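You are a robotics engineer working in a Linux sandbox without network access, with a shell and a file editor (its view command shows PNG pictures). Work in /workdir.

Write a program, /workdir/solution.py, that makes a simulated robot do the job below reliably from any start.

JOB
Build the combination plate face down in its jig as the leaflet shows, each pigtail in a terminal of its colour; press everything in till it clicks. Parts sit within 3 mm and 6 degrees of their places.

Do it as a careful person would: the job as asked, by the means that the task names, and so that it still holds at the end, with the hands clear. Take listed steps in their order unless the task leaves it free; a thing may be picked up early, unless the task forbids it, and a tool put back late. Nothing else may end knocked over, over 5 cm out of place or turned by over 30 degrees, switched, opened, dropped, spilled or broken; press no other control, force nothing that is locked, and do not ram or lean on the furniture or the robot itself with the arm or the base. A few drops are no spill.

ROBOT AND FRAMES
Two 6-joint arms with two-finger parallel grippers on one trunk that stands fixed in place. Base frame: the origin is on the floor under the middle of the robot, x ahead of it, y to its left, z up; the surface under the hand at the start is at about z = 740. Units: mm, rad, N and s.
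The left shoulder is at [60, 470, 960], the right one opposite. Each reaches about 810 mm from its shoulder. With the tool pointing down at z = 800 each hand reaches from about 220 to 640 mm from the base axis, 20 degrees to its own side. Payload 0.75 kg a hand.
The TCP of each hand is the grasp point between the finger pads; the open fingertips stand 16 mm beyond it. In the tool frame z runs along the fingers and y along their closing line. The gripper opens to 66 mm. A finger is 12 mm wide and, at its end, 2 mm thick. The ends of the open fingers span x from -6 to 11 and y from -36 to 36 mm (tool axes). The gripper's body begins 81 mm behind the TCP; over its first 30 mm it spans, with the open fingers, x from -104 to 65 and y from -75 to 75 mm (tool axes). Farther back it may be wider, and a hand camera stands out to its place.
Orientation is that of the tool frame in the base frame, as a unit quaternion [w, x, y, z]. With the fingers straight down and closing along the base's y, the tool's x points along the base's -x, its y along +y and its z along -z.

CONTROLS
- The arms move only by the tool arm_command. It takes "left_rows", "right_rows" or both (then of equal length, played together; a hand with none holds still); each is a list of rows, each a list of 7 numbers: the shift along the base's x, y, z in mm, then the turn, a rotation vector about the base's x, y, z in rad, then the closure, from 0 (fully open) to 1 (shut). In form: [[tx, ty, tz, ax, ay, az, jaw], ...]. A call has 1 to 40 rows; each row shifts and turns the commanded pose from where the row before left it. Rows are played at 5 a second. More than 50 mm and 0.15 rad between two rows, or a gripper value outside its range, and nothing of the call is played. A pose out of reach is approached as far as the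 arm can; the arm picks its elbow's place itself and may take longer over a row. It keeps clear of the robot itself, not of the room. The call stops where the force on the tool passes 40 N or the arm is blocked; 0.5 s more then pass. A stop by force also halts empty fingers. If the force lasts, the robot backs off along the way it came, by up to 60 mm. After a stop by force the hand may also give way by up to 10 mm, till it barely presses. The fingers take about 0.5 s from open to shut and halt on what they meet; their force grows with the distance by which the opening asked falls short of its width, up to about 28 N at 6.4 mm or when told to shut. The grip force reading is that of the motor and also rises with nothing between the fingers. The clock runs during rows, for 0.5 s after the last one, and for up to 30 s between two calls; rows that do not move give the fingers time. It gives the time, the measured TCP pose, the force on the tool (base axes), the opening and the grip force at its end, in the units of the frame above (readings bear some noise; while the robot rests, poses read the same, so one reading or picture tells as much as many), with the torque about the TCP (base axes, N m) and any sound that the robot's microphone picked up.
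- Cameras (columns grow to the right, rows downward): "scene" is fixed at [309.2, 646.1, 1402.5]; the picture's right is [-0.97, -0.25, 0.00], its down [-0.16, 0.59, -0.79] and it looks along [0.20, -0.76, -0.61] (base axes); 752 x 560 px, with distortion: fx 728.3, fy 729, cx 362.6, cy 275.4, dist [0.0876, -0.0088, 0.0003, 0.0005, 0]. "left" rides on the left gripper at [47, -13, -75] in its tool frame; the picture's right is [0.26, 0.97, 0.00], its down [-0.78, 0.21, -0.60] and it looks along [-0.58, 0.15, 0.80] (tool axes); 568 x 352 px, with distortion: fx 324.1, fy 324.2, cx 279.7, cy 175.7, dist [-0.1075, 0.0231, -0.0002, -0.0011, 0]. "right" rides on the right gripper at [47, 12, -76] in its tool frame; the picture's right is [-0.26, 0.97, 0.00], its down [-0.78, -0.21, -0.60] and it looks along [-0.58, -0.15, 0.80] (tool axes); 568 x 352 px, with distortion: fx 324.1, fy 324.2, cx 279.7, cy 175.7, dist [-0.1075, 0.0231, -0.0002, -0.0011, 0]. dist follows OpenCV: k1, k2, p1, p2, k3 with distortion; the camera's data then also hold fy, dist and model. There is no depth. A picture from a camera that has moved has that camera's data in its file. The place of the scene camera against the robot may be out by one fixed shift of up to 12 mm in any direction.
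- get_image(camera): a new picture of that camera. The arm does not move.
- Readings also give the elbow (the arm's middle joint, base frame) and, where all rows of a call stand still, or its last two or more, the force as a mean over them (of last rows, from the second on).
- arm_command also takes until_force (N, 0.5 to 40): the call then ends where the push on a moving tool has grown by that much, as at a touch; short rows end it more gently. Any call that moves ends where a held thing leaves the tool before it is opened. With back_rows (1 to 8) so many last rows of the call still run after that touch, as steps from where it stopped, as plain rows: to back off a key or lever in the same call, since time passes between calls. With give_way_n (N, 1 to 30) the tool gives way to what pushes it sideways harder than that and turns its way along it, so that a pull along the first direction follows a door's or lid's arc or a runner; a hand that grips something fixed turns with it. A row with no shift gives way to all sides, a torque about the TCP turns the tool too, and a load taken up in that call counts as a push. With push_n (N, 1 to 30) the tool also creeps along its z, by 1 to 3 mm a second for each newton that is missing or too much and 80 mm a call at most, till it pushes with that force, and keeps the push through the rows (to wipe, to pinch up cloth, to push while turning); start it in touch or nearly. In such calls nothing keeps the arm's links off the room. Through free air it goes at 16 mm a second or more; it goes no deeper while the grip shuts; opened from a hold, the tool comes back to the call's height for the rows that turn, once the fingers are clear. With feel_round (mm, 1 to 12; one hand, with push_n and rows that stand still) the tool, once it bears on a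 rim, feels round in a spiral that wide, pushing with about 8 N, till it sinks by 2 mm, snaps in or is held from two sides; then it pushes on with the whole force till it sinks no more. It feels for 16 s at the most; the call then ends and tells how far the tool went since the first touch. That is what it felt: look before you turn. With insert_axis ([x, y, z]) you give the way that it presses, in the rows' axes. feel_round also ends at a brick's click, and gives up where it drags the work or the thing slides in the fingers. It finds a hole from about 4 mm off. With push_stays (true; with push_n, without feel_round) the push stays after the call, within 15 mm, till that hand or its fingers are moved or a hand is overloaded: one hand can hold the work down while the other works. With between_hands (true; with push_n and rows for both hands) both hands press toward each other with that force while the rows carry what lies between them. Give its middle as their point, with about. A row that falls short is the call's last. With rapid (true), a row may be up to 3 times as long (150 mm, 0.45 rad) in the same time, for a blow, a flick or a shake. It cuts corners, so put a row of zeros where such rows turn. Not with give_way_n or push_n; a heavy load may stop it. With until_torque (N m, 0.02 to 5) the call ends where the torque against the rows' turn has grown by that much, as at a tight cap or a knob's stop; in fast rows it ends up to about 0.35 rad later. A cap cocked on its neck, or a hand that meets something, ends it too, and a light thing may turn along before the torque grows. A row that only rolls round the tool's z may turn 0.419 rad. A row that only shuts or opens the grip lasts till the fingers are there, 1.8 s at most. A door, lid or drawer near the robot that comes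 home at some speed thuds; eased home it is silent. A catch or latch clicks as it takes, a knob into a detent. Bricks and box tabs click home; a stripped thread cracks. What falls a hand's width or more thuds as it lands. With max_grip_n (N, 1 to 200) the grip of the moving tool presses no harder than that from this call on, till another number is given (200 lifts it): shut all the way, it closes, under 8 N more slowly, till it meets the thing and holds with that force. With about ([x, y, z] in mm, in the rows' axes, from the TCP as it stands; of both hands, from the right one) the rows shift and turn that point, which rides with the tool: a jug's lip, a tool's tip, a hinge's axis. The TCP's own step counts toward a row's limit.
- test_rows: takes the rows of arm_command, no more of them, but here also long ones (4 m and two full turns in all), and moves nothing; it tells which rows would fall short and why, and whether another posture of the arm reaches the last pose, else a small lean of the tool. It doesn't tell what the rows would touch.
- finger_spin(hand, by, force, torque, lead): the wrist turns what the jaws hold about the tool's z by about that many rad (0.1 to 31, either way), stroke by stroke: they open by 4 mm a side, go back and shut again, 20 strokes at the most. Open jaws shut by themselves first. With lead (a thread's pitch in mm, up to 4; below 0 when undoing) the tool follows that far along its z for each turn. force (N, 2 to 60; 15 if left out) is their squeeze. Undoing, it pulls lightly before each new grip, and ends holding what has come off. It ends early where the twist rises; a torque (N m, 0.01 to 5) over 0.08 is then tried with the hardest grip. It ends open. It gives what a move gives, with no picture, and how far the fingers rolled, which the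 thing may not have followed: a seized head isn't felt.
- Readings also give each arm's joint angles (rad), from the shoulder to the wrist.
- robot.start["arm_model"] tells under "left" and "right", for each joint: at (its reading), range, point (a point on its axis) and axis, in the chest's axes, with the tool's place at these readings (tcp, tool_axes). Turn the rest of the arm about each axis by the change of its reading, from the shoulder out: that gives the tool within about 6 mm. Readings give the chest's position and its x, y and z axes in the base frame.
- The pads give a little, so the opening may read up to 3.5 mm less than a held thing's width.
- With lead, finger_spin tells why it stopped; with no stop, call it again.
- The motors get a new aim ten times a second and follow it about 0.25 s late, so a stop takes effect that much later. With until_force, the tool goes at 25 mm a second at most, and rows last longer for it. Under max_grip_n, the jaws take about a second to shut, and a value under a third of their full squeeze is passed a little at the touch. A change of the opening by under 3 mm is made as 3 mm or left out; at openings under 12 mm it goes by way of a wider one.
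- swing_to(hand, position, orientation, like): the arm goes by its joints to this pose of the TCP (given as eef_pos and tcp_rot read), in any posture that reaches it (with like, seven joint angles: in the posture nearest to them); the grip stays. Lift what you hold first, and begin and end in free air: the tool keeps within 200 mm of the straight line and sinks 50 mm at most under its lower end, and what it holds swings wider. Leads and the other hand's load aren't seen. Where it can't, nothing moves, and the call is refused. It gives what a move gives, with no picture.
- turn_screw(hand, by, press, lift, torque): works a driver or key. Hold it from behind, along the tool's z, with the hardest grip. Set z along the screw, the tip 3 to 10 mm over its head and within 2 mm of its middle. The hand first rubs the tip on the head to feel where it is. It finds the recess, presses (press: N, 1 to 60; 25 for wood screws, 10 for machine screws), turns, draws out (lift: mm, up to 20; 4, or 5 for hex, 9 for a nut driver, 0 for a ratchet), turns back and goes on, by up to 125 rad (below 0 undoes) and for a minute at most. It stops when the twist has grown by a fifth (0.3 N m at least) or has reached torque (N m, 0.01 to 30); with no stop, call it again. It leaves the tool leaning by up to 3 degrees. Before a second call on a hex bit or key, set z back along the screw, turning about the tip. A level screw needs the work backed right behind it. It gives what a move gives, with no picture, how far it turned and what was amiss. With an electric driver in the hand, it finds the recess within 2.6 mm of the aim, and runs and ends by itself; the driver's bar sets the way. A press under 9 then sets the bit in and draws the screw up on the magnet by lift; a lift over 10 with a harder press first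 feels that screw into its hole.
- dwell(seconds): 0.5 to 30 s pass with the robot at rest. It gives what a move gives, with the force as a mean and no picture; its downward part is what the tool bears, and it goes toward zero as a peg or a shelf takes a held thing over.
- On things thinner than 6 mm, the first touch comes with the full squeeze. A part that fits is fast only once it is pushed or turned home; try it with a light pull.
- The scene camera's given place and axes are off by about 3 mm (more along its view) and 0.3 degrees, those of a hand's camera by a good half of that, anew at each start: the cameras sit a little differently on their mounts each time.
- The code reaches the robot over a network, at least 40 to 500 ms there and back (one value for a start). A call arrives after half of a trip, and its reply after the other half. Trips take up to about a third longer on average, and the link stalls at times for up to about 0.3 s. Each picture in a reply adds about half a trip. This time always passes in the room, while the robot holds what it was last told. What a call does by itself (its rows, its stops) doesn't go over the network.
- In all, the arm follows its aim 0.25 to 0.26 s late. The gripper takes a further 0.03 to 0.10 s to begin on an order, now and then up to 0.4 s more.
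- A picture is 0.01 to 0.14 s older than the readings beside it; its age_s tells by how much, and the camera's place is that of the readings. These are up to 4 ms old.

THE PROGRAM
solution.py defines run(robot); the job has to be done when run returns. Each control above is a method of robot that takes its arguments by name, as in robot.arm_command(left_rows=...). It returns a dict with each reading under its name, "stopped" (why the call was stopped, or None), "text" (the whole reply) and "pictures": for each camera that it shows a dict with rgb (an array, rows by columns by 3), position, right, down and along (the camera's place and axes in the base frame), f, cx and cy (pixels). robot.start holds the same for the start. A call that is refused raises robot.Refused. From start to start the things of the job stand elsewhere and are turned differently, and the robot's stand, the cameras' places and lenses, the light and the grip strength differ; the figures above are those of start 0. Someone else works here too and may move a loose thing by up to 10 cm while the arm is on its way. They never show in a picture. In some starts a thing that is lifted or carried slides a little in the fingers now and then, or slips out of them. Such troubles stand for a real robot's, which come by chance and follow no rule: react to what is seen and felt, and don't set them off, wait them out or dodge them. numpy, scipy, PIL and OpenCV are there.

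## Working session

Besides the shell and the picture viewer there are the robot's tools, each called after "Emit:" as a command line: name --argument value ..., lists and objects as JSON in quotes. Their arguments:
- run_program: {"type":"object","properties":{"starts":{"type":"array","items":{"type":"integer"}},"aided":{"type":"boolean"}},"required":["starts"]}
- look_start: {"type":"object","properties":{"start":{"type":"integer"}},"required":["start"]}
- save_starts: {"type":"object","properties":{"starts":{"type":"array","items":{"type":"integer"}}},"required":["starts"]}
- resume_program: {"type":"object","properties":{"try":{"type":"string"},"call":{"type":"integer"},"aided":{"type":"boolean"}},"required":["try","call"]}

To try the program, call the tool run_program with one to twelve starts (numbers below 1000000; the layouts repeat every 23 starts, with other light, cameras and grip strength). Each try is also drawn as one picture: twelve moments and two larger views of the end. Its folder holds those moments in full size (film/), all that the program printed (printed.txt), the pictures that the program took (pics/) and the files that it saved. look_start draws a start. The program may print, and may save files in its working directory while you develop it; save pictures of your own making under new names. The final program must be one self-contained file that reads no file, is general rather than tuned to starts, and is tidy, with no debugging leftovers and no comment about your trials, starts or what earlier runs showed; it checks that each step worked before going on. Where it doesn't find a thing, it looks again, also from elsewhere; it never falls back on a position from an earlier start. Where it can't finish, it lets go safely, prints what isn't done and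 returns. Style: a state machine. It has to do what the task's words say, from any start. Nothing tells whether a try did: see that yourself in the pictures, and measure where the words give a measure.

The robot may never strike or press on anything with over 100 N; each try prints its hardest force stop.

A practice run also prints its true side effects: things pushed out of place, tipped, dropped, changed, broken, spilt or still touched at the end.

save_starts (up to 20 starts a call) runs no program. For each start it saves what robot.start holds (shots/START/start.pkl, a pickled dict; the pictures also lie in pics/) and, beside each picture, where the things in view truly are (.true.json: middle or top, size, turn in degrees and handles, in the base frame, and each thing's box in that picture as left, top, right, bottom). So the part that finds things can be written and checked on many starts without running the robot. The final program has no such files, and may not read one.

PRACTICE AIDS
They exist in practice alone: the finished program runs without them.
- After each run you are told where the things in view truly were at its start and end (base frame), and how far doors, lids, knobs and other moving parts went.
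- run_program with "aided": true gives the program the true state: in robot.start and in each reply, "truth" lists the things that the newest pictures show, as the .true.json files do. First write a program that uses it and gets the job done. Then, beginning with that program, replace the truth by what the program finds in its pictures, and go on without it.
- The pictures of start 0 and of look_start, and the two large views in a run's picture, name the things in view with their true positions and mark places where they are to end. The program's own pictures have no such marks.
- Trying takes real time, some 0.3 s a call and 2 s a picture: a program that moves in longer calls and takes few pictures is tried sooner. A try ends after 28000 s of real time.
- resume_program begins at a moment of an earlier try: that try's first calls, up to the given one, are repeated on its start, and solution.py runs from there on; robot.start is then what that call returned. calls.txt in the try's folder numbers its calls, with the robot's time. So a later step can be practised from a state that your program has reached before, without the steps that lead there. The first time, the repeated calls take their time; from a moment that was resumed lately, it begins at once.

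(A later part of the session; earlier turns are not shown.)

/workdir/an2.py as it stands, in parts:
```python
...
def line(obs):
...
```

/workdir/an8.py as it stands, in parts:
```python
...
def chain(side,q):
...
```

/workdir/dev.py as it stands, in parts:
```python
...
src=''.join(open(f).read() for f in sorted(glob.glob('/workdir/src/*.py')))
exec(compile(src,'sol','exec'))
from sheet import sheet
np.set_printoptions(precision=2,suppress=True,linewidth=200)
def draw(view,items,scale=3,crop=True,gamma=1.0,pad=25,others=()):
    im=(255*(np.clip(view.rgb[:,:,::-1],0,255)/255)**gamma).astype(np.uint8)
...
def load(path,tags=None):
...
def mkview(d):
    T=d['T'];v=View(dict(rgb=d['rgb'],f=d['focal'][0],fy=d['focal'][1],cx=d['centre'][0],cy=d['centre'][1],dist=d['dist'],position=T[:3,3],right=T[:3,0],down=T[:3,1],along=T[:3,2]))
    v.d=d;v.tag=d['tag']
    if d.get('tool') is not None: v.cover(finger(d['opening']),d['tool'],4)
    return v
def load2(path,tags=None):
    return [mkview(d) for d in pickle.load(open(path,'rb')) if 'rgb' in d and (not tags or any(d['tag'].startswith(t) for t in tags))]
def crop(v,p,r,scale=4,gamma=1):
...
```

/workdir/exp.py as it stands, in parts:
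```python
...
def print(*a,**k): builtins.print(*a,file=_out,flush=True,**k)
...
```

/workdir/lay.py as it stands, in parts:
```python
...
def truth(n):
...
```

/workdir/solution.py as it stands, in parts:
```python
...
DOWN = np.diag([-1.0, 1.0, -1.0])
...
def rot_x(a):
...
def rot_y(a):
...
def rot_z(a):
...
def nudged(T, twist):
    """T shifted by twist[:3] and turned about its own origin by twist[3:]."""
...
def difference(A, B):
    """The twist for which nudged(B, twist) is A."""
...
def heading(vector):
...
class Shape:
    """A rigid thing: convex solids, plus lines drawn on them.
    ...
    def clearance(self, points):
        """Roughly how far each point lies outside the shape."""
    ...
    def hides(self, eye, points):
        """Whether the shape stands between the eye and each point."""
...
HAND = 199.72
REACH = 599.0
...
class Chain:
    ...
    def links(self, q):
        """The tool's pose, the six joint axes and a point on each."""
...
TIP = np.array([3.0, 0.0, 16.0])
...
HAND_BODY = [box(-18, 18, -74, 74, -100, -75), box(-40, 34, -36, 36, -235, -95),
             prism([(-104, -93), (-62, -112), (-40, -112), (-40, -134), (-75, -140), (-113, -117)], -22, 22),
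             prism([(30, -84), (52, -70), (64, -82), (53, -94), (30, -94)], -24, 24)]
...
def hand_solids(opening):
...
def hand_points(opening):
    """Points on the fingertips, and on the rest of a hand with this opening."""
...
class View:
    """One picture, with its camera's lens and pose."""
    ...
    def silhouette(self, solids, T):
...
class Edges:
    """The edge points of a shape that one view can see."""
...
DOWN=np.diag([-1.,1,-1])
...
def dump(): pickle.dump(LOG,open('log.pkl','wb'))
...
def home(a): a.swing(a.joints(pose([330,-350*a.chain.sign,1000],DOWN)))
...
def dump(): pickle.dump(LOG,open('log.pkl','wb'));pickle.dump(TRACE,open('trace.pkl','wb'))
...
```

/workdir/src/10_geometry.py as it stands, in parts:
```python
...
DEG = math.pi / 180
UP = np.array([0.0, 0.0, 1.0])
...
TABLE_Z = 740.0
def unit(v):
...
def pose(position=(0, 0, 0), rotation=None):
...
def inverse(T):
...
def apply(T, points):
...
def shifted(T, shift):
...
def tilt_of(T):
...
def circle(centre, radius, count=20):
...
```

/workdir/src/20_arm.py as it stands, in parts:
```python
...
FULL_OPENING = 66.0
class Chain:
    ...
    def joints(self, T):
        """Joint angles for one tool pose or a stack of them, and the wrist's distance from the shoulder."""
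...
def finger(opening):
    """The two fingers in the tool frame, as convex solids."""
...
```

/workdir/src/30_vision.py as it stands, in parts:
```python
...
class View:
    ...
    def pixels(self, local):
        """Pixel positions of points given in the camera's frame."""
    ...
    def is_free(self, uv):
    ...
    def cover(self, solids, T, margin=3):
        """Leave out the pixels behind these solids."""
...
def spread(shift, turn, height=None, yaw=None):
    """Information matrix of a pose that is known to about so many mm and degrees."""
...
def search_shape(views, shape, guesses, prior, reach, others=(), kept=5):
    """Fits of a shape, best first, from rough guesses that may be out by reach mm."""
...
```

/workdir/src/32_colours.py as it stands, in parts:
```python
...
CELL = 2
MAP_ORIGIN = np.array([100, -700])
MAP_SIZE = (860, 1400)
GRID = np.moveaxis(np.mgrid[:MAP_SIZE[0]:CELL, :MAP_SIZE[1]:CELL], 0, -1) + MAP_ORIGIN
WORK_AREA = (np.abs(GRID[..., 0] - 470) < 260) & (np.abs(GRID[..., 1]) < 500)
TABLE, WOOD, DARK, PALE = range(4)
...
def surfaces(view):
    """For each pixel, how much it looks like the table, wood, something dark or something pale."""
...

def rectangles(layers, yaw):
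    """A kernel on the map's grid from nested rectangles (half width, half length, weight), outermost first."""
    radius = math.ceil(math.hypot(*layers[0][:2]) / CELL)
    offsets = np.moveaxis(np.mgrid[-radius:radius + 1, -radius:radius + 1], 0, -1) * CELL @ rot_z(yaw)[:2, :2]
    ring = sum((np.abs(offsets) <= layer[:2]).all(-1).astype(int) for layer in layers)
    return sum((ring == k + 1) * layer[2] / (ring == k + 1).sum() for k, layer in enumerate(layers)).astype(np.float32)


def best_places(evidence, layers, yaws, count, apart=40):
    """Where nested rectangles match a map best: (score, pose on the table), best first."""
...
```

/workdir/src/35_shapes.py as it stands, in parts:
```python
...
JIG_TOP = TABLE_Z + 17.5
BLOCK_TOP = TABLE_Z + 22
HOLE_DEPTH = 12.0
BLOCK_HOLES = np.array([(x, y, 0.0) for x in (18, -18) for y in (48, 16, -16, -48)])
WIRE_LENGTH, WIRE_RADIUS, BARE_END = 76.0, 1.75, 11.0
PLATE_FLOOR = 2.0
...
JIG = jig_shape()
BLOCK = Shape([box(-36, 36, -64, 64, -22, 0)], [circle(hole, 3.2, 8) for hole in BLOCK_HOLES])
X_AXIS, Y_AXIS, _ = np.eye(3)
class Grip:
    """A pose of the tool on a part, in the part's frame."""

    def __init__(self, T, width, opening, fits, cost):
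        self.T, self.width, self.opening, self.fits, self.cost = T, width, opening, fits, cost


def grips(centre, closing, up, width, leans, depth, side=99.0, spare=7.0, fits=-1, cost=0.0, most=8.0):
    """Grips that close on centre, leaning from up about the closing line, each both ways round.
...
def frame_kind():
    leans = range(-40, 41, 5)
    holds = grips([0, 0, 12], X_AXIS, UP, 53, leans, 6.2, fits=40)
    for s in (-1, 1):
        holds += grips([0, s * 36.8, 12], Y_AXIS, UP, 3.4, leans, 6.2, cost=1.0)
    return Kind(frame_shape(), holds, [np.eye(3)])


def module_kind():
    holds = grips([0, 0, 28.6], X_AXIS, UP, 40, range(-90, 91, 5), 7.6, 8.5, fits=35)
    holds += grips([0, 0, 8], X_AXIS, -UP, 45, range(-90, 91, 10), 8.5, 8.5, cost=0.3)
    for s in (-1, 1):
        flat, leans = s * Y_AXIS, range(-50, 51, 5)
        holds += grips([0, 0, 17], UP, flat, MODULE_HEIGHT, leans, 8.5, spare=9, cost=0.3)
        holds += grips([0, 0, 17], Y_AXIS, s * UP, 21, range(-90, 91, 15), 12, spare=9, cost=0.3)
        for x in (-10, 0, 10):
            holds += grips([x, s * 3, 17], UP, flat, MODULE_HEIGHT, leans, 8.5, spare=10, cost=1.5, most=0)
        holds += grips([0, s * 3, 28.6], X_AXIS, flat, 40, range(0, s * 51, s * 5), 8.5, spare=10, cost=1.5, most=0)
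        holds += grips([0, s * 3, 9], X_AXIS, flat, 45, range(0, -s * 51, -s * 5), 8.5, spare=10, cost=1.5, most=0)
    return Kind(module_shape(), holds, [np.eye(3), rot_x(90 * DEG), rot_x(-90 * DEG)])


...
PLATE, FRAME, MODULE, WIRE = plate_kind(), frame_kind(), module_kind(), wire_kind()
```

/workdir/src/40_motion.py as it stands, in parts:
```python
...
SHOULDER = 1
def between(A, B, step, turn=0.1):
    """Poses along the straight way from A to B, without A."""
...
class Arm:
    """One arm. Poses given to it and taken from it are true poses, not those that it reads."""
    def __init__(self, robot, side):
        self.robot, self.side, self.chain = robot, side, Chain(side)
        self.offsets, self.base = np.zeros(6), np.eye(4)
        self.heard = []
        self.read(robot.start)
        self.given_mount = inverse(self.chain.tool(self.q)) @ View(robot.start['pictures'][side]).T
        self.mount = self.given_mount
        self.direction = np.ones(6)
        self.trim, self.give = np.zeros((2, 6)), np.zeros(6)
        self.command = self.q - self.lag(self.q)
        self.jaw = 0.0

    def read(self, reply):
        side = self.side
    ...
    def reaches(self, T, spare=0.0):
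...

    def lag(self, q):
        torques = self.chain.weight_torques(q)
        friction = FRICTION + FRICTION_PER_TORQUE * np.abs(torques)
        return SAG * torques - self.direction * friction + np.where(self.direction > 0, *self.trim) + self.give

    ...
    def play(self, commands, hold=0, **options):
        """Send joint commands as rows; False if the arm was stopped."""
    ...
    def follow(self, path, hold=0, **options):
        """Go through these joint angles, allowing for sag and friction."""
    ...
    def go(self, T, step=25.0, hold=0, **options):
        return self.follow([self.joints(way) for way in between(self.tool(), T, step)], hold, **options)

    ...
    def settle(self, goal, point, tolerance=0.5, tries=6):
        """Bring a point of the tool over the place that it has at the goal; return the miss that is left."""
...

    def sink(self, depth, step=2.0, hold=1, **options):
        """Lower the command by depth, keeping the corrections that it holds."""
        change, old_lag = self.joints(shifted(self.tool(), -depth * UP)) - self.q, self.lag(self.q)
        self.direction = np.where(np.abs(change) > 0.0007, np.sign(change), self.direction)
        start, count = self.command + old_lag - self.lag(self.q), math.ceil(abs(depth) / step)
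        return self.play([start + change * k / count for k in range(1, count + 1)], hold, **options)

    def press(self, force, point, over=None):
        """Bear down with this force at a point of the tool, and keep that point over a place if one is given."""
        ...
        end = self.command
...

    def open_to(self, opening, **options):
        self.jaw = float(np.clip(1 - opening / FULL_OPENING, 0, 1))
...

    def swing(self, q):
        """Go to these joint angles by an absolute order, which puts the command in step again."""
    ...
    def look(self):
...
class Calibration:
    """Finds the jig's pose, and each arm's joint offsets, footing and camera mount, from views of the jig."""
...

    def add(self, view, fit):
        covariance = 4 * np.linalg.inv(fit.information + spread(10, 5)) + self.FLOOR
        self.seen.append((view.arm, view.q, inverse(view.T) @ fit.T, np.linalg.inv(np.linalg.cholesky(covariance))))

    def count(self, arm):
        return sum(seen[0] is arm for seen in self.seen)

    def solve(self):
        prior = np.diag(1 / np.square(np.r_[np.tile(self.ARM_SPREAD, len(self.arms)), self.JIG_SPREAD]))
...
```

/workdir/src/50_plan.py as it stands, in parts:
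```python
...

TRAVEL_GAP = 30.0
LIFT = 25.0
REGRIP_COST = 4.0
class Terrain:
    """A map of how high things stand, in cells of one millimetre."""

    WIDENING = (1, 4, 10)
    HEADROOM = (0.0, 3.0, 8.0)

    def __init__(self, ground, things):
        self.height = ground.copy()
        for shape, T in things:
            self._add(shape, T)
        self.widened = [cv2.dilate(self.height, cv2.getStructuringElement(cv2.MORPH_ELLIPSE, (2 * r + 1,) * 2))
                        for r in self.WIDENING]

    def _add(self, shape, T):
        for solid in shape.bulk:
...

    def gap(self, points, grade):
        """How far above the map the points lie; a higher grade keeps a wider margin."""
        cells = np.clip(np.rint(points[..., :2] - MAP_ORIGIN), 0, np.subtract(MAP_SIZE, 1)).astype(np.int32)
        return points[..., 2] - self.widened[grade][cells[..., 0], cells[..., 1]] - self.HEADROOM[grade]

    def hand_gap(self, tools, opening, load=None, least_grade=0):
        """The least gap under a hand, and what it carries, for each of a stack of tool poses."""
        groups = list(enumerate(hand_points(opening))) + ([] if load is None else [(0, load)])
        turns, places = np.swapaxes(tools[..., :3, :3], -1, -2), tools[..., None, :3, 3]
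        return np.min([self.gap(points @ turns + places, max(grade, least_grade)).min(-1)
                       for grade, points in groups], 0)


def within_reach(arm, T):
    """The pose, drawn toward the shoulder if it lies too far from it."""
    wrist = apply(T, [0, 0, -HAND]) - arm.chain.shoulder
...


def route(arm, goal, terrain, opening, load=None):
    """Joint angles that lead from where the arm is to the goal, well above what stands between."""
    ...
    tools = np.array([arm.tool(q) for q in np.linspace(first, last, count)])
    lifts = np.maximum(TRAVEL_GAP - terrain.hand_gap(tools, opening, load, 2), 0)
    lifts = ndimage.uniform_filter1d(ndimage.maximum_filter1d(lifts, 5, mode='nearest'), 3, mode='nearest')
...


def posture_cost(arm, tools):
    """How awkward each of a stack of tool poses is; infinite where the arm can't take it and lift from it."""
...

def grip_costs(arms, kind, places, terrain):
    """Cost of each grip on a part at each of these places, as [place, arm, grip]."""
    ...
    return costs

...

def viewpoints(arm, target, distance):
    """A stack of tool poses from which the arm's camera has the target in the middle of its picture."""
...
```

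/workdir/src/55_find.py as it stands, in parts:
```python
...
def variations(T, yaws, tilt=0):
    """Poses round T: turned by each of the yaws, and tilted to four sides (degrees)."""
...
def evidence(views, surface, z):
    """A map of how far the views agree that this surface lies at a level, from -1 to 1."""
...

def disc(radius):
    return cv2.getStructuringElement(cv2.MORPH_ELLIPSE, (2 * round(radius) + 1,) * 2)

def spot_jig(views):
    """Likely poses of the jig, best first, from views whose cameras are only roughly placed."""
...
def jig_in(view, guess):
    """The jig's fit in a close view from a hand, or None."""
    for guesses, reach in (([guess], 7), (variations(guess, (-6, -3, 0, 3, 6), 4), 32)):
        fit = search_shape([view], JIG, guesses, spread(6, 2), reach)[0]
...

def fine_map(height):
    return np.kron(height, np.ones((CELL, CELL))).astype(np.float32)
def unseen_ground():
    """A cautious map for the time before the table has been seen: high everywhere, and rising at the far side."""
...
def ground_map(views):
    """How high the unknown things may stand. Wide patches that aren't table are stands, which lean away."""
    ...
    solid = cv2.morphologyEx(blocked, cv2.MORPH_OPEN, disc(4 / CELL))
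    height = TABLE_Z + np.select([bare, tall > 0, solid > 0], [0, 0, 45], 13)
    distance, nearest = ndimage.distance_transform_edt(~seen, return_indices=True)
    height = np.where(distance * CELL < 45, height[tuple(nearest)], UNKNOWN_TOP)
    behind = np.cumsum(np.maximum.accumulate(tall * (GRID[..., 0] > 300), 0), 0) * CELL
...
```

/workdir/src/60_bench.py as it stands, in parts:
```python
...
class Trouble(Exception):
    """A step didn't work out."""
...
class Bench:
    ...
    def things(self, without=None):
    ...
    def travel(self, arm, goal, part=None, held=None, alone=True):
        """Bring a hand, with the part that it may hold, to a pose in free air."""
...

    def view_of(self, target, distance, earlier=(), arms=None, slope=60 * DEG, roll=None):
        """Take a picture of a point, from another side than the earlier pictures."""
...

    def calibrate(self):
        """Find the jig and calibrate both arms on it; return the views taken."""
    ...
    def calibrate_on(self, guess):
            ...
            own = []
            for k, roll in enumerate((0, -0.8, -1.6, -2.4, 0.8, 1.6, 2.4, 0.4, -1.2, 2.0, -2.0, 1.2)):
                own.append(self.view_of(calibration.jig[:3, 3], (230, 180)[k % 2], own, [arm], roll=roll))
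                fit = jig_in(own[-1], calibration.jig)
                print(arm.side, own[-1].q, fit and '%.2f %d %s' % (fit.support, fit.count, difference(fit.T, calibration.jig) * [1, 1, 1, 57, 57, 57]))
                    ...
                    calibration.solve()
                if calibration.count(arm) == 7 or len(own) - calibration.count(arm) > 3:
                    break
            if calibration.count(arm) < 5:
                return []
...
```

```bash
cd /workdir; ls runs | tail -3; for d in $(ls -d runs/* | tail -3); do cut -c1-150 $d/out.txt; done
```

```text
033_start10
033_start12
033_start3
right [0.67 0.54 1.4  0.   1.21 0.03] 0.78 473 [-4.13 16.82  0.13 -0.54 -2.69  0.55]
right [ 0.62  0.57  1.35 -0.04  1.2  -0.95] 0.73 566 [-0.78 -2.17 -0.55 -0.19  0.12  0.05]
right [ 0.57  0.76  1.   -0.05  1.35 -1.89] 0.71 507 [ 0.1   0.89 -0.42 -0.14  0.13 -0.12]
right [ 0.72  0.69  1.1  -0.25  1.15 -2.54] 0.74 497 [ 0.49  0.04  0.17 -0.03 -0.28  0.01]
right [ 0.8   0.66  1.17 -0.04  1.27  0.98] 0.76 523 [-0.26 -0.08 -0.26  0.25  0.01  0.06]
right [ 0.8   0.93  0.68 -0.05  1.5   1.85] 0.75 541 [ 0.47  0.64  0.19 -0.04  0.04 -0.06]
right [0.61 0.78 0.95 0.17 1.21 2.49] 0.74 553 [-0.19  0.06  0.11  0.05 -0.19 -0.02]
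left [ 1.15  1.05  0.62 -0.72  1.09 -1.77] 0.77 543 [ 7.1  -2.11  1.09 -0.42  0.59  0.35]
left [ 0.98  0.84  1.02 -0.03  0.5   2.68] 0.77 615 [ 2.23 -1.73  2.68 -0.24  0.2   0.28]
left [ 0.97  0.84  1.   -0.02  0.5   2.68] 0.77 603 [-0.04 -0.32  0.19  0.08  0.27  0.04]
left [ 0.97  0.84  1.   -0.03  0.51  2.68] 0.78 603 [ 0.24 -0.03  0.2   0.06  0.16  0.02]
left [ 0.97  0.85  0.99 -0.02  0.52  2.67] 0.76 560 [ 0.14 -0.02 -0.17  0.06  0.07  0.01]
left [ 0.97  0.84  1.   -0.02  0.5   2.68] 0.77 556 [ 0.16  0.1   0.03  0.04  0.06 -0.  ]
left [ 0.98  0.85  0.99 -0.03  0.52  2.68] 0.77 602 [ 0.05 -0.15  0.27  0.06  0.12  0.04]
right [-0.94 -0.03 -0.2   2.52  1.94 -0.14] [ 47.25  12.3  -75.58]
left [ 0.52  0.16 -0.05 -1.09 -0.01 -0.08] [ 45.21 -10.96 -75.27]
jig [ 486.2  -129.94  757.52]
ck 78 
right [0.74 0.83 0.89 0.19 1.24 0.83] 0.75 542 [ 0.38 -2.46 -4.72 -1.59  0.98  0.34]
right [ 0.75  0.86  0.83 -0.21  1.3  -1.26] 0.69 535 [ 0.65 -4.32 -0.62  0.04 -0.01  0.08]
right [ 0.84  0.85  0.89 -0.46  1.13 -1.94] 0.73 475 [ 0.3  -0.32 -0.19 -0.13 -0.06 -0.03]
right [ 0.65  0.75  1.09  0.06  0.81 -2.74] 0.77 507 [0.15 0.3  0.22 0.05 0.01 0.02]
right [0.63 0.87 0.84 0.44 1.15 1.5 ] 0.70 522 [ 0.1   0.36  0.23 -0.12  0.48 -0.  ]
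right [ 0.82  0.75  1.07 -0.06  0.82  2.28] 0.75 606 [ 0.16  0.05  0.04  0.09  0.07 -0.04]
right [ 0.82  0.75  1.07 -0.07  0.82  2.3 ] 0.75 605 [-0.12 -0.22  0.14  0.03  0.04 -0.16]
left [0.71 0.96 0.68 0.43 1.18 1.12] None
left [ 0.89  0.93  0.75 -0.43  1.15 -1.54] 0.67 490 [ -6.86 -10.34   3.24  -3.98   1.53   2.69]
left [ 0.89  0.9   0.8  -0.39  1.11 -1.49] 0.66 502 [ 0.28  0.15  0.16 -0.15 -0.04  0.02]
left [ 0.71  0.91  0.77  0.1   0.92 -2.68] 0.70 506 [-0.74 -0.21 -0.9  -0.12 -0.02 -0.06]
left [0.7  0.93 0.75 0.49 1.14 1.14] 0.60 506 [-0.7   0.05 -0.35  0.14  0.23 -0.12]
left [0.87 0.92 0.75 0.   0.93 2.32] 0.71 620 [ 0.49  0.09  0.04 -0.16 -0.1  -0.02]
left [ 0.87  0.92  0.75 -0.    0.92  2.32] 0.71 616 [ 0.39 -0.12  0.11 -0.11 -0.04 -0.02]
left [0.7  0.91 0.76 0.49 1.13 1.14] 0.60 494 [-0.05 -0.17  0.53 -0.13  0.02 -0.16]
right [ 0.54 -0.04 -0.15  0.2  -1.57  0.41] [ 46.21  12.95 -76.81]
left [ 0.19  0.09  0.23 -2.49  0.99 -2.65] [ 46.25 -12.73 -75.33]
jig [540.23 -24.87 757.5 ]
ck 82 
right [0.77 0.64 1.22 0.   1.28 0.03] 0.80 496 [ 1.24 -1.1  -2.44  0.04  1.61  0.81]
right [ 0.66  0.71  1.09  0.02  1.36 -0.94] 0.76 567 [ 0.48 -1.91  0.13  0.17 -0.02 -0.04]
right [ 0.76  0.95  0.61 -0.24  1.6  -1.73] 0.78 451 [ 0.1   0.12  0.21 -0.09  0.03 -0.09]
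right [ 0.75  0.89  0.73 -0.17  1.37 -2.59] 0.76 501 [-0.02 -0.06 -0.13  0.08 -0.03  0.  ]
right [0.83 0.82 0.88 0.02 1.46 0.96] 0.79 532 [-0.16 -0.44  0.11  0.13  0.17 -0.  ]
right [ 0.84  0.7   1.13 -0.01  1.07  1.85] 0.75 544 [-0.2  -0.02  0.35  0.12  0.21  0.  ]
right [0.76 0.84 0.83 0.01 1.22 2.64] 0.74 517 [-0.01 -0.28 -0.06  0.06  0.04 -0.04]
left [0.7  0.92 0.86 0.77 1.01 1.23] 0.77 475 [-1.14 -0.16  7.53 -1.66  0.99  1.42]
left [ 0.98  0.95  0.7  -0.4   1.16 -1.55] 0.75 491 [-5.95 -0.79 -0.06 -0.66 -0.1  -0.68]
left [ 0.99  0.91  0.78 -0.41  1.12 -1.52] 0.73 507 [-0.37 -0.09  0.01 -0.1   0.12 -0.12]
left [ 0.82  0.92  0.75  0.09  0.93 -2.72] 0.79 493 [-0.03  0.4  -0.13 -0.   -0.13  0.03]
left [0.81 0.97 0.65 0.46 1.18 1.13] 0.69 509 [ 0.21 -0.17  0.18  0.15  0.03  0.04]
left [ 0.97  0.96  0.66 -0.01  0.98  2.27] 0.77 598 [-0.02 -0.25 -0.23 -0.08  0.01 -0.07]
left [ 0.97  0.96  0.67 -0.01  0.97  2.27] 0.77 605 [ 0.07  0.14 -0.15 -0.11  0.01 -0.  ]
right [ 0.81  0.   -0.04 -1.19 -0.92  1.63] [ 46.43  14.16 -75.39]
left [ 0.15  0.17 -0.08 -1.57  0.85 -0.45] [ 47.69 -10.12 -74.71]
jig [490.49 -76.78 757.5 ]
ck 79 
```

```bash
cd /workdir && python3 - <<'EOF'
s=open('/workdir/src/60_bench.py').read()
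a=s.index("    def view_of(");b=s.index("    def calibrate(self")
s=s[:a]+'''    def view_of(self, target, distance, earlier=(), arms=None, slope=60 * DEG, novelty=0.0):
        """Take a picture of a point, from another side than the earlier pictures."""
        terrain, choices = self.terrain(), []
        for arm, farther in itertools.product(arms or self.arms, (0, 50, 110, 190)):
            tools = viewpoints(arm, target, distance + farther)
            sight, q = tools[:, :3, :3] @ arm.mount[:3, 2], arm.joints(tools)
            cost = 0.5 * posture_cost(arm, tools) + 4 * (np.arcsin(-sight[:, 2]) - slope) ** 2 + farther / 35
            cost += 0.15 * np.abs(q - arm.q).sum(1) + 0.3 * (arm in self.parked)
            for view in earlier:
                cost += 4 * np.exp(8 * (sight @ unit(target - view.T[:3, 3]) - 1))
                cost += novelty * np.exp(-np.square((q - view.q) / 0.8).sum(1))
            for k in np.argsort(cost)[:60]:
                if np.isfinite(cost[k]) and terrain.hand_gap(tools[k], FULL_OPENING, least_grade=2) > 15:
                    choices.append((cost[k], arm, tools[k]))
                    break
        if not choices:
            raise Trouble('there is no place to look from')
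        _, arm, tool = min(choices, key=lambda choice: choice[0])
        self.travel(arm, tool)
        if arm.opening < FULL_OPENING - 3:
            arm.open_to(FULL_OPENING)
        return arm.look()

'''+s[b:]
s=s.replace('''            for k, roll in enumerate((0, -0.8, -1.6, -2.4, 0.8, 1.6, 2.4, 0.4, -1.2, 2.0, -2.0, 1.2)):
                own.append(self.view_of(calibration.jig[:3, 3], (230, 180)[k % 2], own, [arm], roll=roll))
''','''            while calibration.count(arm) < 7 and len(own) - calibration.count(arm) < 4:
                own.append(self.view_of(calibration.jig[:3, 3], 190 if own else 240, own, [arm], novelty=8))
''').replace('''                if calibration.count(arm) == 7 or len(own) - calibration.count(arm) > 3:
                    break
''','')
open('/workdir/src/60_bench.py','w').write(s)
EOF
cat > j3.py <<'EOF'
from dev import *
V=load2('runs/033_start12/log.pkl',['survey'])
cv2.imwrite('v/h.png',np.vstack([np.hstack([cv2.resize(v.rgb[:,:,::-1],None,fx=.62,fy=.62,interpolation=cv2.INTER_AREA) for v in V[k:k+4]]+[np.zeros((218,352*(4-len(V[k:k+4])),3))]) for k in (0,4,8)]))
EOF
python3 j3.py
```

```text
[ WARN:0@1.304] global loadsave.cpp:1063 imwrite_ Unsupported depth image for selected encoder is fallbacked to CV_8U.
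```

View /workdir/v/h.png

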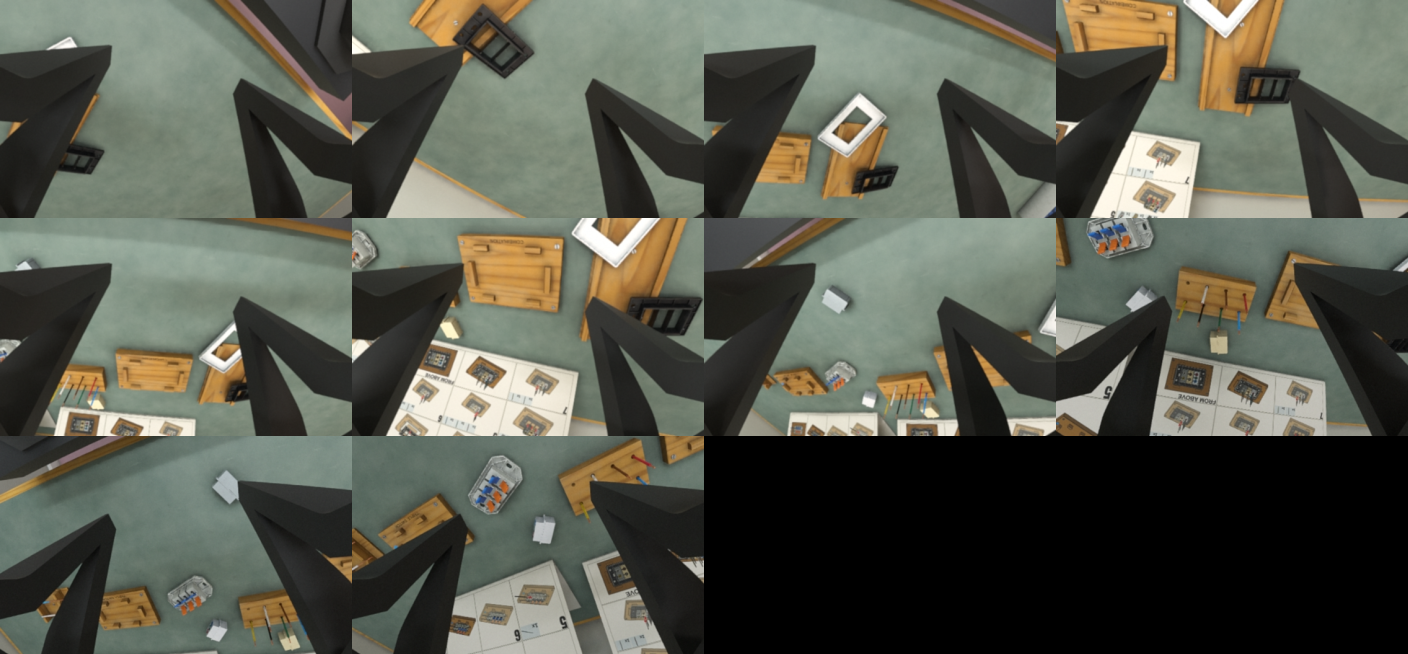

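```bash
cd /workdir && python3 - <<'EOF'
s=open('/workdir/src/55_find.py').read()
s=s.replace('''def fine_map(height):''','''def clearest(views, point, count):
    """The views that show the surroundings of a point best."""
    def merit(view):
        local = apply(inverse(view.T), circle(point, 30, 12))
        return (view.is_free(view.pixels(local)) & (local[:, 2] > 20)).mean() ** 2 / np.linalg.norm(local[0])

    return [view for view in sorted(views, key=merit, reverse=True)[:count] if merit(view) > 0]


def spot_block(views):
    wood, fits = evidence(views, WOOD, BLOCK_TOP - 4), []
    for _, T in best_places(wood, [(48, 76, -0.6), (34, 62, 1)], np.arange(-90, 90, 6) * DEG, 5, 70):
        guesses = variations(shifted(T, (BLOCK_TOP - TABLE_Z) * UP), (-4, 0, 4))
        fits += search_shape(clearest(views, T[:3, 3], 4), BLOCK, guesses, spread(6, 0.5, 1, 4), 10, kept=2)[:1]
    return max(fits, key=lambda fit: fit.support)


def lying_poses(kind, T):
    """Ways in which a part may lie at this place and heading, level or propped on something."""
    if kind is MODULE:
        return [U @ rest for U in variations(T, range(0, 180, 15)) for rest in kind.rests]
    return [U @ kind.rests[0] for U in variations(T, (-6, 0, 6)) + variations(shifted(T, 9 * UP), (-6, 0, 6), 10)]


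def spot_parts(views, kind, count, others):
    """Fits of a kind of part at the places where its colour and outline show, best first."""
    surface, layers = {PLATE: (PALE, [(50, 70, -0.5), (38, 57, 1), (22, 35, -0.5)]),
                       FRAME: (DARK, [(47, 67, -0.7), (35, 55, 1), (22, 34, 0)]),
                       MODULE: (PALE, [(36, 40, -0.7), (15, 21, 1)])}[kind]
    places = best_places(evidence(views, surface, TABLE_Z + 13), layers, np.arange(0, 180, 10) * DEG, count)
    fits = []
    for score, T in places:
        if score > 0.3:
            near = clearest(views, T[:3, 3], 4)
            fits += search_shape(near, kind.shape, lying_poses(kind, T), spread(8, 8), 10, nearby(others, T[:3, 3]))[:1]
            fits[-1].score = score
    return sorted(fits, key=lambda fit: -fit.support)


def nearby(things, point):
    return [(shape, T) for shape, T in things if np.linalg.norm(T[:2, 3] - point[:2]) < 170]


def fine_map(height):''')
open('/workdir/src/55_find.py','w').write(s)
EOF
cat > j4.py <<'EOF'
from lay import *
import time
def show(f,k,tr):
    c=apply(f.T,k.centre) if k else f.T[:3,3];m=min(tr.values(),key=lambda t:np.linalg.norm(c-t['centre']));d=c-m['centre']
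    return '%.2f/%.2f n%d %s t%.0f %s'%(f.support,getattr(f,'score',0),f.count,c.round(),tilt_of(f.T)/DEG,m['name'][:12]+str(d.round(1)) if np.linalg.norm(d)<25 else '')
G=[]
for d in sys.argv[1:]:
    n=int(d.split('start')[1]);tr=truth(n%23);V=load2('runs/%s/log.pkl'%d,['jig','survey']);J=V[0].d['J'];t=time.time()
    for v in V: v.cover(finger(66),v.d['tool'],7)
    b=spot_block(V);print(n,'block',show(b,None,tr),'%.1f'%(time.time()-t));things=[(JIG,J),(BLOCK,b.T)]+[(WIRE.shape,b.T@pose(h-[0,0,12])) for h in BLOCK_HOLES]
    for k,cnt,take in ((FRAME,3,1),(PLATE,3,1),(MODULE,8,3)):
        F=spot_parts(V,k,cnt,things)
        for f in F: print('   ',show(f,k,tr))
        for f in F[:take]:
            things.append((k.shape,f.T))
            for v in V: v.cover(k.shape.bulk,f.T)
    for v in V:
        for s,T in things: v.cover(s.bulk,T)
    g=ground_map(V);print('  %.1f s'%(time.time()-t))
    im=cv2.applyColorMap((np.sqrt((g[::-2,::-2]-740)/290)*255).astype(np.uint8),cv2.COLORMAP_JET)
    f=lambda x,y:(int((700-y)/2),int((960-x)/2))
    cv2.line(im,f(J[0,3]+203,J[1,3]-215),f(J[0,3]+203,J[1,3]+215),(255,255,255))
    for s,T in things: cv2.polylines(im,[cv2.convexHull(np.array([f(*p[:2]) for p in apply(T,s.corners)]))],True,(255,255,255))
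    G.append(im[60:390,90:660])
G+=[G[0]*0]*(len(G)%2)
cv2.imwrite('v/h.png',np.vstack([np.hstack(G[k:k+2]) for k in range(0,len(G),2)]))
EOF
python3 j4.py 033_start3 033_start10 033_start12
```

```text
3 block 0.90/0.00 n586 [ 532. -262.  762.] t0  3.0
    0.63/0.75 n2643 [530.  50. 759.] t16 black module[-0.2  4.   0.1]
    0.75/1.51 n1425 [357.  44. 753.] t8 white face p[-0.4  2.4 -0.3]
    0.29/0.76 n440 [528.  48. 756.] t9 black module[-2.3  2.  -2.9]
    0.25/0.53 n663 [437.  70. 765.] t11 
    0.82/1.33 n507 [ 408. -219.  752.] t89 cream switch[1.  3.  0.6]
    0.64/1.38 n446 [621. -65. 752.] t89 grey bell pu[0.9 3.7 0.5]
    0.63/1.33 n344 [ 427. -309.  751.] t90 white socket[ 1.5  1.4 -0. ]
    0.52/1.00 n382 [ 687. -290.  761.] t31 
    0.51/1.02 n292 [ 470. -446.  758.] t4 
    0.47/1.09 n369 [ 450. -396.  752.] t3 
    0.37/0.94 n277 [716. 108. 757.] t29 
    0.34/0.98 n368 [702. -87. 753.] t9 
  21.6 s
10 block 0.87/0.00 n649 [ 526. -315.  762.] t0  2.9
    0.55/1.27 n1575 [578.  24. 761.] t6 black module[-3.7 -0.7  0.9]
    0.62/1.33 n1014 [403. 100. 755.] t8 white face p[-3.  -2.9  2. ]
    0.48/0.56 n347 [577.  25. 752.] t8 black module[-5.3 -0.2 -8.5]
    0.23/0.53 n890 [ 654. -234.  756.] t12 
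    0.68/1.37 n561 [ 339. -157.  751.] t89 cream switch[-4.1  0.3  0.2]
    0.63/1.27 n371 [ 622. -256.  751.] t90 white socket[-3.6  0.1 -0.1]
    0.61/1.41 n452 [339. -39. 751.] t88 grey bell pu[-3.8  0.3 -0.3]
    0.43/1.07 n353 [ 444. -446.  750.] t95 
    0.38/0.92 n269 [ 668. -480.  758.] t31 
    0.36/0.97 n295 [703.  89. 753.] t14 
    0.35/1.02 n293 [ 724. -309.  761.] t20 
    0.34/0.99 n382 [ 699. -107.  764.] t11 
  22.4 s
12 block 0.72/0.00 n562 [ 581. -210.  763.] t0  2.8
    0.55/1.14 n1595 [586. 228. 759.] t11 black module[-1.9  5.5  0.6]
    0.27/0.38 n1678 [588. 181. 766.] t10 
    0.25/0.37 n1297 [585. 267. 749.] t17 
    0.62/1.38 n988 [440. 134. 752.] t8 white face p[-0.4  4.4 -1.2]
    0.23/0.45 n237 [585. 228. 756.] t11 black module[-3.1  5.7 -2.1]
    0.22/0.49 n821 [ 701. -223.  746.] t22 
    0.61/1.10 n434 [ 686. -181.  751.] t87 cream switch[2.  4.8 0.2]
    0.58/1.47 n194 [ 313. -253.  751.] t87 grey bell pu[2.1 0.5 0.1]
    0.46/1.21 n305 [ 625. -338.  753.] t88 white socket[3.8 5.3 2.3]
    0.43/0.76 n181 [ 730. -455.  756.] t28 
    0.43/1.00 n383 [ 500. -345.  752.] t1 
    0.43/1.02 n316 [ 523. -396.  751.] t100 
    0.37/0.90 n158 [ 724. -366.  758.] t15 
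    0.29/0.75 n217 [ 717. -498.  744.] t5 
  25.4 s
```

View /workdir/v/h.png

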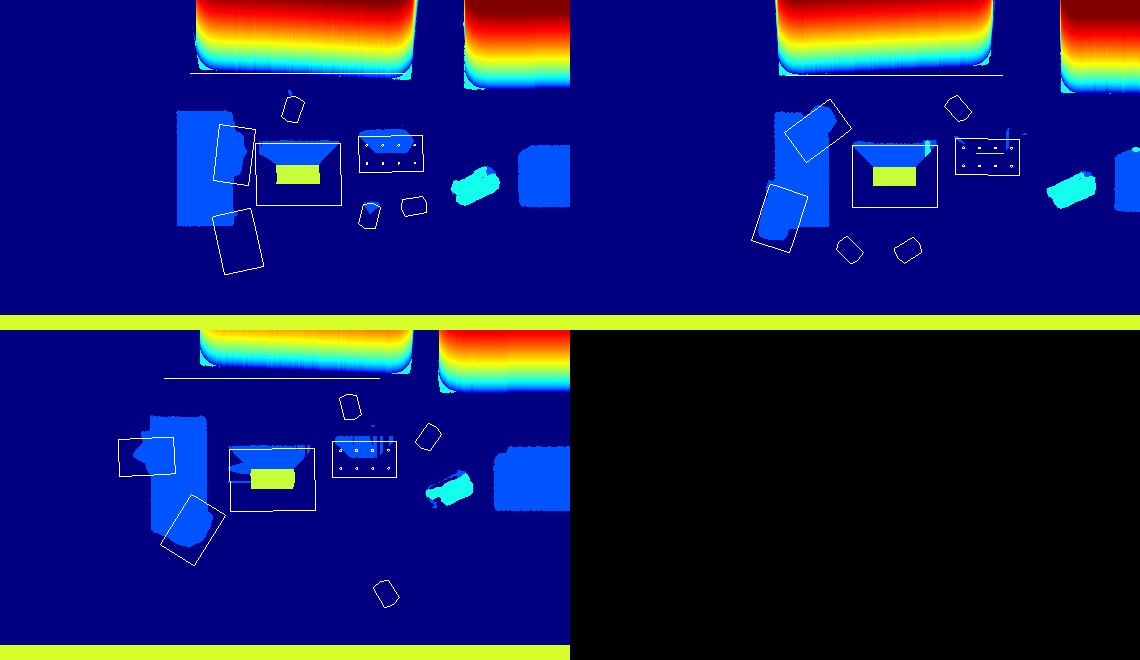

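```bash
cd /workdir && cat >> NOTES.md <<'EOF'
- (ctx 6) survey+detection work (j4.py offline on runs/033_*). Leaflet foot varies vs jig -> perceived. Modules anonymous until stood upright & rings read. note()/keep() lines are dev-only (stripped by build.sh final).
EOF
python3 - <<'EOF'
import re
def sub(path,a,b,n=1):
    s=open(path).read();assert a in s,(path,a);open(path,'w').write(s.replace(a,b) if n==0 else s.replace(a,b,n))
# ---- motion
p='/workdir/src/40_motion.py';s=open(p).read()
a=s.index("    def sink(self");b=s.index("    def press(self")
s=s[:a]+'''    def creep(self, shift):
        """Shift the command a little way, keeping the corrections that it holds."""
        change, old_lag = self.joints(shifted(self.tool(), shift)) - self.q, self.lag(self.q)
        if change[SHOULDER] < 0:
            change = self.joints(shifted(self.tool(), shift * UP)) - self.q
        self.direction = np.where(np.abs(change) > 0.0007, np.sign(change), self.direction)
        start = self.command + old_lag - self.lag(self.q)
        return self.play([start + change / 2, start + change], hold=1)

    def approach(self, goal, point, tolerance=0.5):
        """Come down to the goal, so that the joints' friction is known, and settle there."""
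        self.go(shifted(goal, 6 * UP), 6)
        self.go(goal, 3, hold=1)
        return self.settle(goal, point, tolerance)

    def lower(self, goal, point):
        """Steer a point of the tool down to its place at the goal, or until it is borne; return the height left."""
        start, asked = self.miss(goal, point)[2], 0.0
        miss = self.miss(goal, point)
        while miss[2] < -0.7 and asked - (miss[2] - start) < 7:
            depth = np.clip(-miss[2], 1.5, 4.0)
            asked += depth
            if not self.creep(np.r_[0.7 * miss[:2], -depth]):
                break
            miss = self.miss(goal, point)
            note('      lower', miss[:3], self.wrench[2])
        return -miss[2]

    def rise(self, height, step=6.0):
        return self.follow([self.joints(self.within_reach(T))
                            for T in between(self.tool(), shifted(self.tool(), height * UP), step)])

'''+s[b:]
s=s.replace('''    def open_to(self''','''    def relax(self):
        self.give = np.zeros(6)
        self.play([self.q - self.lag(self.q)], hold=1)

    def open_to(self''')
s=s.replace('''    def lag(self, q):''','''    def within_reach(self, T):
        """The pose, drawn toward the shoulder if it lies too far from it."""
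        wrist = apply(inverse(self.base) @ T, [0, 0, -HAND]) - self.chain.shoulder
        longest = math.sqrt(max((REACH + 1) ** 2 - wrist[2] ** 2, 1.0))
        return shifted(T, np.r_[wrist[:2], 0] * min(longest / np.linalg.norm(wrist[:2]) - 1, 0))

    def lag(self, q):''')
s=s.replace("        return self.follow([self.joints(way) for way in between(self.tool(), T, step)], hold, **options)",
"        ways = between(self.tool(), T, step)\n        return self.follow([self.joints(self.within_reach(way)) for way in ways], hold, **options)")
s=s.replace('''        return self.follow([self.joints(self.within_reach(T))
                            for T in between(self.tool(), shifted(self.tool(), height * UP), step)])''','''        return self.go(shifted(self.tool(), height * UP), step)''')
s=s.replace("        self.jaw = 0.0\n","        self.jaw = 0.0\n        self.load = None\n")
open(p,'w').write(s)
# ---- plan
p='/workdir/src/50_plan.py';s=open(p).read()
a=s.index("def within_reach");b=s.index("def route(")
s=s[:a]+s[b:]
s=s.replace("within_reach(arm, T)","arm.within_reach(T)")
s=s.replace("TRAVEL_GAP = 30.0","TRAVEL_GAP = 35.0")
a=s.index("    WIDENING");b=s.index("    def _add(")
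s=s[:a]+'''    WIDENING = (1, 4, 10)

    def __init__(self, ground, things):
        self.height = ground.copy()
        for shape, T in things:
            self._add(shape, T)
        railed = np.maximum(self.height, np.where(ground > TABLE_Z, np.float32(TRAY_RAIL), 0))
        self.widened = [cv2.dilate(railed if grade else self.height, disc(radius))
                        for grade, radius in enumerate(self.WIDENING)]

'''+s[b:]
a=s.index("    def gap(self");b=s.index("def route(")
s=s[:a]+'''    def gap(self, points, grade):
        """How far above the map the points lie; a higher grade keeps a wider margin."""
        cells = np.clip(np.rint(points[..., :2] - MAP_ORIGIN), 0, np.subtract(MAP_SIZE, 1)).astype(np.int32)
        return points[..., 2] - self.widened[min(grade, 2)][cells[..., 0], cells[..., 1]]

    def hand_gap(self, tools, opening, grade=0, load=None):
        """The least gap under a hand, and what it carries, for each of a stack of tool poses."""
        tips, rest = hand_points(opening)
        turns, places = np.swapaxes(tools[..., :3, :3], -1, -2), tools[..., None, :3, 3]
        tips = tips if load is None else np.vstack([tips, load])
        return np.minimum(self.gap(tips @ turns + places, grade).min(-1),
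                          self.gap(rest @ turns + places, grade + 1).min(-1) - 3)


'''+s[b:]
s=s.replace("terrain.hand_gap(tools, opening, load, 2)","terrain.hand_gap(tools, opening, 2, load)")
a=s.index("def grip_costs");b=s.index("def viewpoints(")
s=s[:a]+'''def grip_costs(arms, holds, places, terrain):
    """Cost of each grip on a part at each of these places, as [place, arm, grip]."""
    tools = np.array(places)[:, None] @ np.array([grip.T for grip in holds])
    costs = np.stack([posture_cost(arm, tools) for arm in arms], 1)
    sizes = np.array([(grip.width, grip.opening) for grip in holds])
    for size in np.unique(sizes, axis=0):
        where = np.nonzero(np.isfinite(costs).any(1) & (sizes == size).all(1))
        for first in range(0, len(where[0]), 500):
            place, grip = (index[first:first + 500] for index in where)
            for opening, grade, penalty in ((size[0], 0, np.inf), (size[1], 0, np.inf), (size[1], 1, 0.8)):
                tight = terrain.hand_gap(tools[place, grip], opening, grade) < 0
                costs[place[tight], :, grip[tight]] += penalty
                place, grip = place[~tight], grip[~tight]
    return costs


class Move:
    """One carry: which arm takes the part by which grip, from what pose to what pose."""

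    def __init__(self, arm, grip, source, target, final):
        self.arm, self.grip, self.source, self.target, self.final = arm, grip, source, target, final


def plan_move(arms, holds, sources, goals, stops, terrain, fitting):
    """The first carry on the cheapest way from one of the sources to one of the goals, or None.

    All places are pairs of a pose and an extra cost. At a stop the part may be set down for a new grip.
    """
    def costs(places):
        extra = np.array([cost for _, cost in places])
        return grip_costs(arms, holds, [T for T, _ in places], terrain) + extra[:, None, None]

    own = np.array([grip.cost for grip in holds])
    at_source = costs(sources) + own
    onward = costs(goals) + np.where([grip.fits or not fitting for grip in holds], 0, np.inf)
    if stops and (at_source.min(0) + onward.min(0)).min() > REGRIP_COST + at_source.min():
        at_stop, ahead = costs(stops), onward.min(0)
        for _ in range(3):
            rest = (at_stop + own + ahead).min((1, 2), keepdims=True) + REGRIP_COST
            ahead = np.minimum(ahead, (at_stop + rest).min(0))
        onward = np.concatenate([onward, at_stop + rest])
    total = at_source.min(0) + onward.min(0)
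    arm, grip = np.unravel_index(np.argmin(total), total.shape)
    if not np.isfinite(total[arm, grip]):
        return None
    source, target = np.argmin(at_source[:, arm, grip]), np.argmin(onward[:, arm, grip])
    move = Move(arms[arm], holds[grip], sources[source][0], (goals + stops)[target][0], target < len(goals))
    note('  move', arms[arm].side, 'cost %.1f' % total[arm, grip], 'width', move.grip.width, 'own', move.grip.cost, 'lean', [round(tilt_of(T @ move.grip.T @ pose(rotation=DOWN)) / DEG) for T in (move.source, move.target)], move.final, move.target[:3, 3].round())
    return move


'''+s[b:]
open(p,'w').write(s)
# ---- shapes
p='/workdir/src/35_shapes.py'
sub(p,'''    holds = grips([0, 0, 12], X_AXIS, UP, 53, leans, 6.2, fits=40)
    for s in (-1, 1):
''','''    holds = grips([0, 0, 12], X_AXIS, UP, 53, leans, 6.2, spare=6, fits=40)
    for s in (-1, 1):
        holds += grips([0, s * 12, 12], X_AXIS, UP, 53, leans, 6.2, spare=6, fits=40, cost=0.3)
''')
sub(p,'''        holds += grips([0, 0, 17], Y_AXIS, s * UP, 21, range(-90, 91, 15), 12, spare=9, cost=0.3)
''','''        holds += grips([0, 0, 17], Y_AXIS, s * UP, 21, range(-90, 91, 15), 12, spare=9, cost=0.3)
        holds += grips([s * 12, 0, 17], Y_AXIS, s * X_AXIS, 21, range(-45, 46, 15), 12, spare=9, cost=0.5)
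''')
sub(p,"[np.eye(3), rot_x(90 * DEG), rot_x(-90 * DEG)])","[rot_x(a * DEG) for a in (0, 90, -90, 180)] + [rot_y(90 * DEG)])")
sub(p,"HOLE_DEPTH = 12.0\n","TRAY_FLOOR, TRAY_RAIL = TABLE_Z + 5, TABLE_Z + 13\nHOLE_DEPTH = 12.0\n")
# ---- find
p='/workdir/src/55_find.py';s=open(p).read()
a=s.index("def disc(");b=s.index("def spot_jig(")
disc=s[a:b];s=s[:a]+s[b:]
s=s.replace("    height = TABLE_Z + np.select([bare, tall > 0, solid > 0], [0, 0, 45], 13)","    height = np.select([bare, tall > 0, solid > 0], [TABLE_Z, TABLE_Z, TABLE_Z + 45], TRAY_FLOOR)")
s=s.replace("distance * CELL < 45","distance * CELL < 75")
s=s.replace('''    for guesses, reach in (([guess], 7)''','''    if len(Edges(view, JIG, guess)) < 150:
        return None
    for guesses, reach in (([guess], 7)''')
a=s.index("def lying_poses");b=s.index("def nearby(")
s=s[:a]+'''def lying_poses(kind, T):
    """Ways in which a part may lie on a surface, at this place and heading, level or propped on something."""
    if kind is MODULE:
        return [U @ rest for U in variations(T, range(0, 180, 15)) for rest in kind.rests]
    return [U @ kind.rests[0] for U in variations(T, (-6, 0, 6)) + variations(shifted(T, 9 * UP), (-6, 0, 6), 10)]


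def colour_match(views, kind, T, surface):
    """How well a part at this pose fills a patch of its colour, and no more than that: from -1 to 1."""
    sums = np.zeros((2, 2))
    for view in views:
        inside = view.silhouette(kind.shape.bulk, T)
        around = cv2.dilate(inside, disc(9)) - cv2.dilate(inside, disc(3))
        share = surfaces(view)[..., surface]
        sums += [((share * mask * view.free).sum(), (mask * view.free).sum()) for mask in (inside, around)]
    inside, around = sums[:, 0] / np.maximum(sums[:, 1], 1)
    return inside - around


def spot_parts(views, kind, others, terrain):
    """Poses of a kind of part at the places where its colour and outline show, best first."""
    surface, layers, count = {PLATE: (PALE, [(50, 70, -0.5), (38, 57, 1), (22, 35, -0.5)], 2),
                              FRAME: (DARK, [(47, 67, -0.7), (35, 55, 1), (22, 34, 0)], 2),
                              MODULE: (PALE, [(36, 40, -0.7), (15, 21, 1)], 7)}[kind]
    found = []
    for score, T in best_places(evidence(views, surface, TABLE_Z + 13), layers, np.arange(0, 180, 10) * DEG, count):
        if score > 0.4:
            near, raised = clearest(views, T[:3, 3], 4), -terrain.gap(T[:3, 3], 0)
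            guesses = lying_poses(kind, T) + (lying_poses(kind, shifted(T, raised * UP)) if 8 < raised < 40 else [])
            fit = search_shape(near, kind.shape, guesses, spread(8, 8), 10, nearby(others, T[:3, 3]))[0]
            found.append((fit.support + colour_match(near, kind, fit.T, surface), fit.T))
            note('    spot %.2f %.2f %.2f' % (score, fit.support, found[-1][0]), apply(fit.T, kind.centre).round(), round(tilt_of(fit.T) / DEG))
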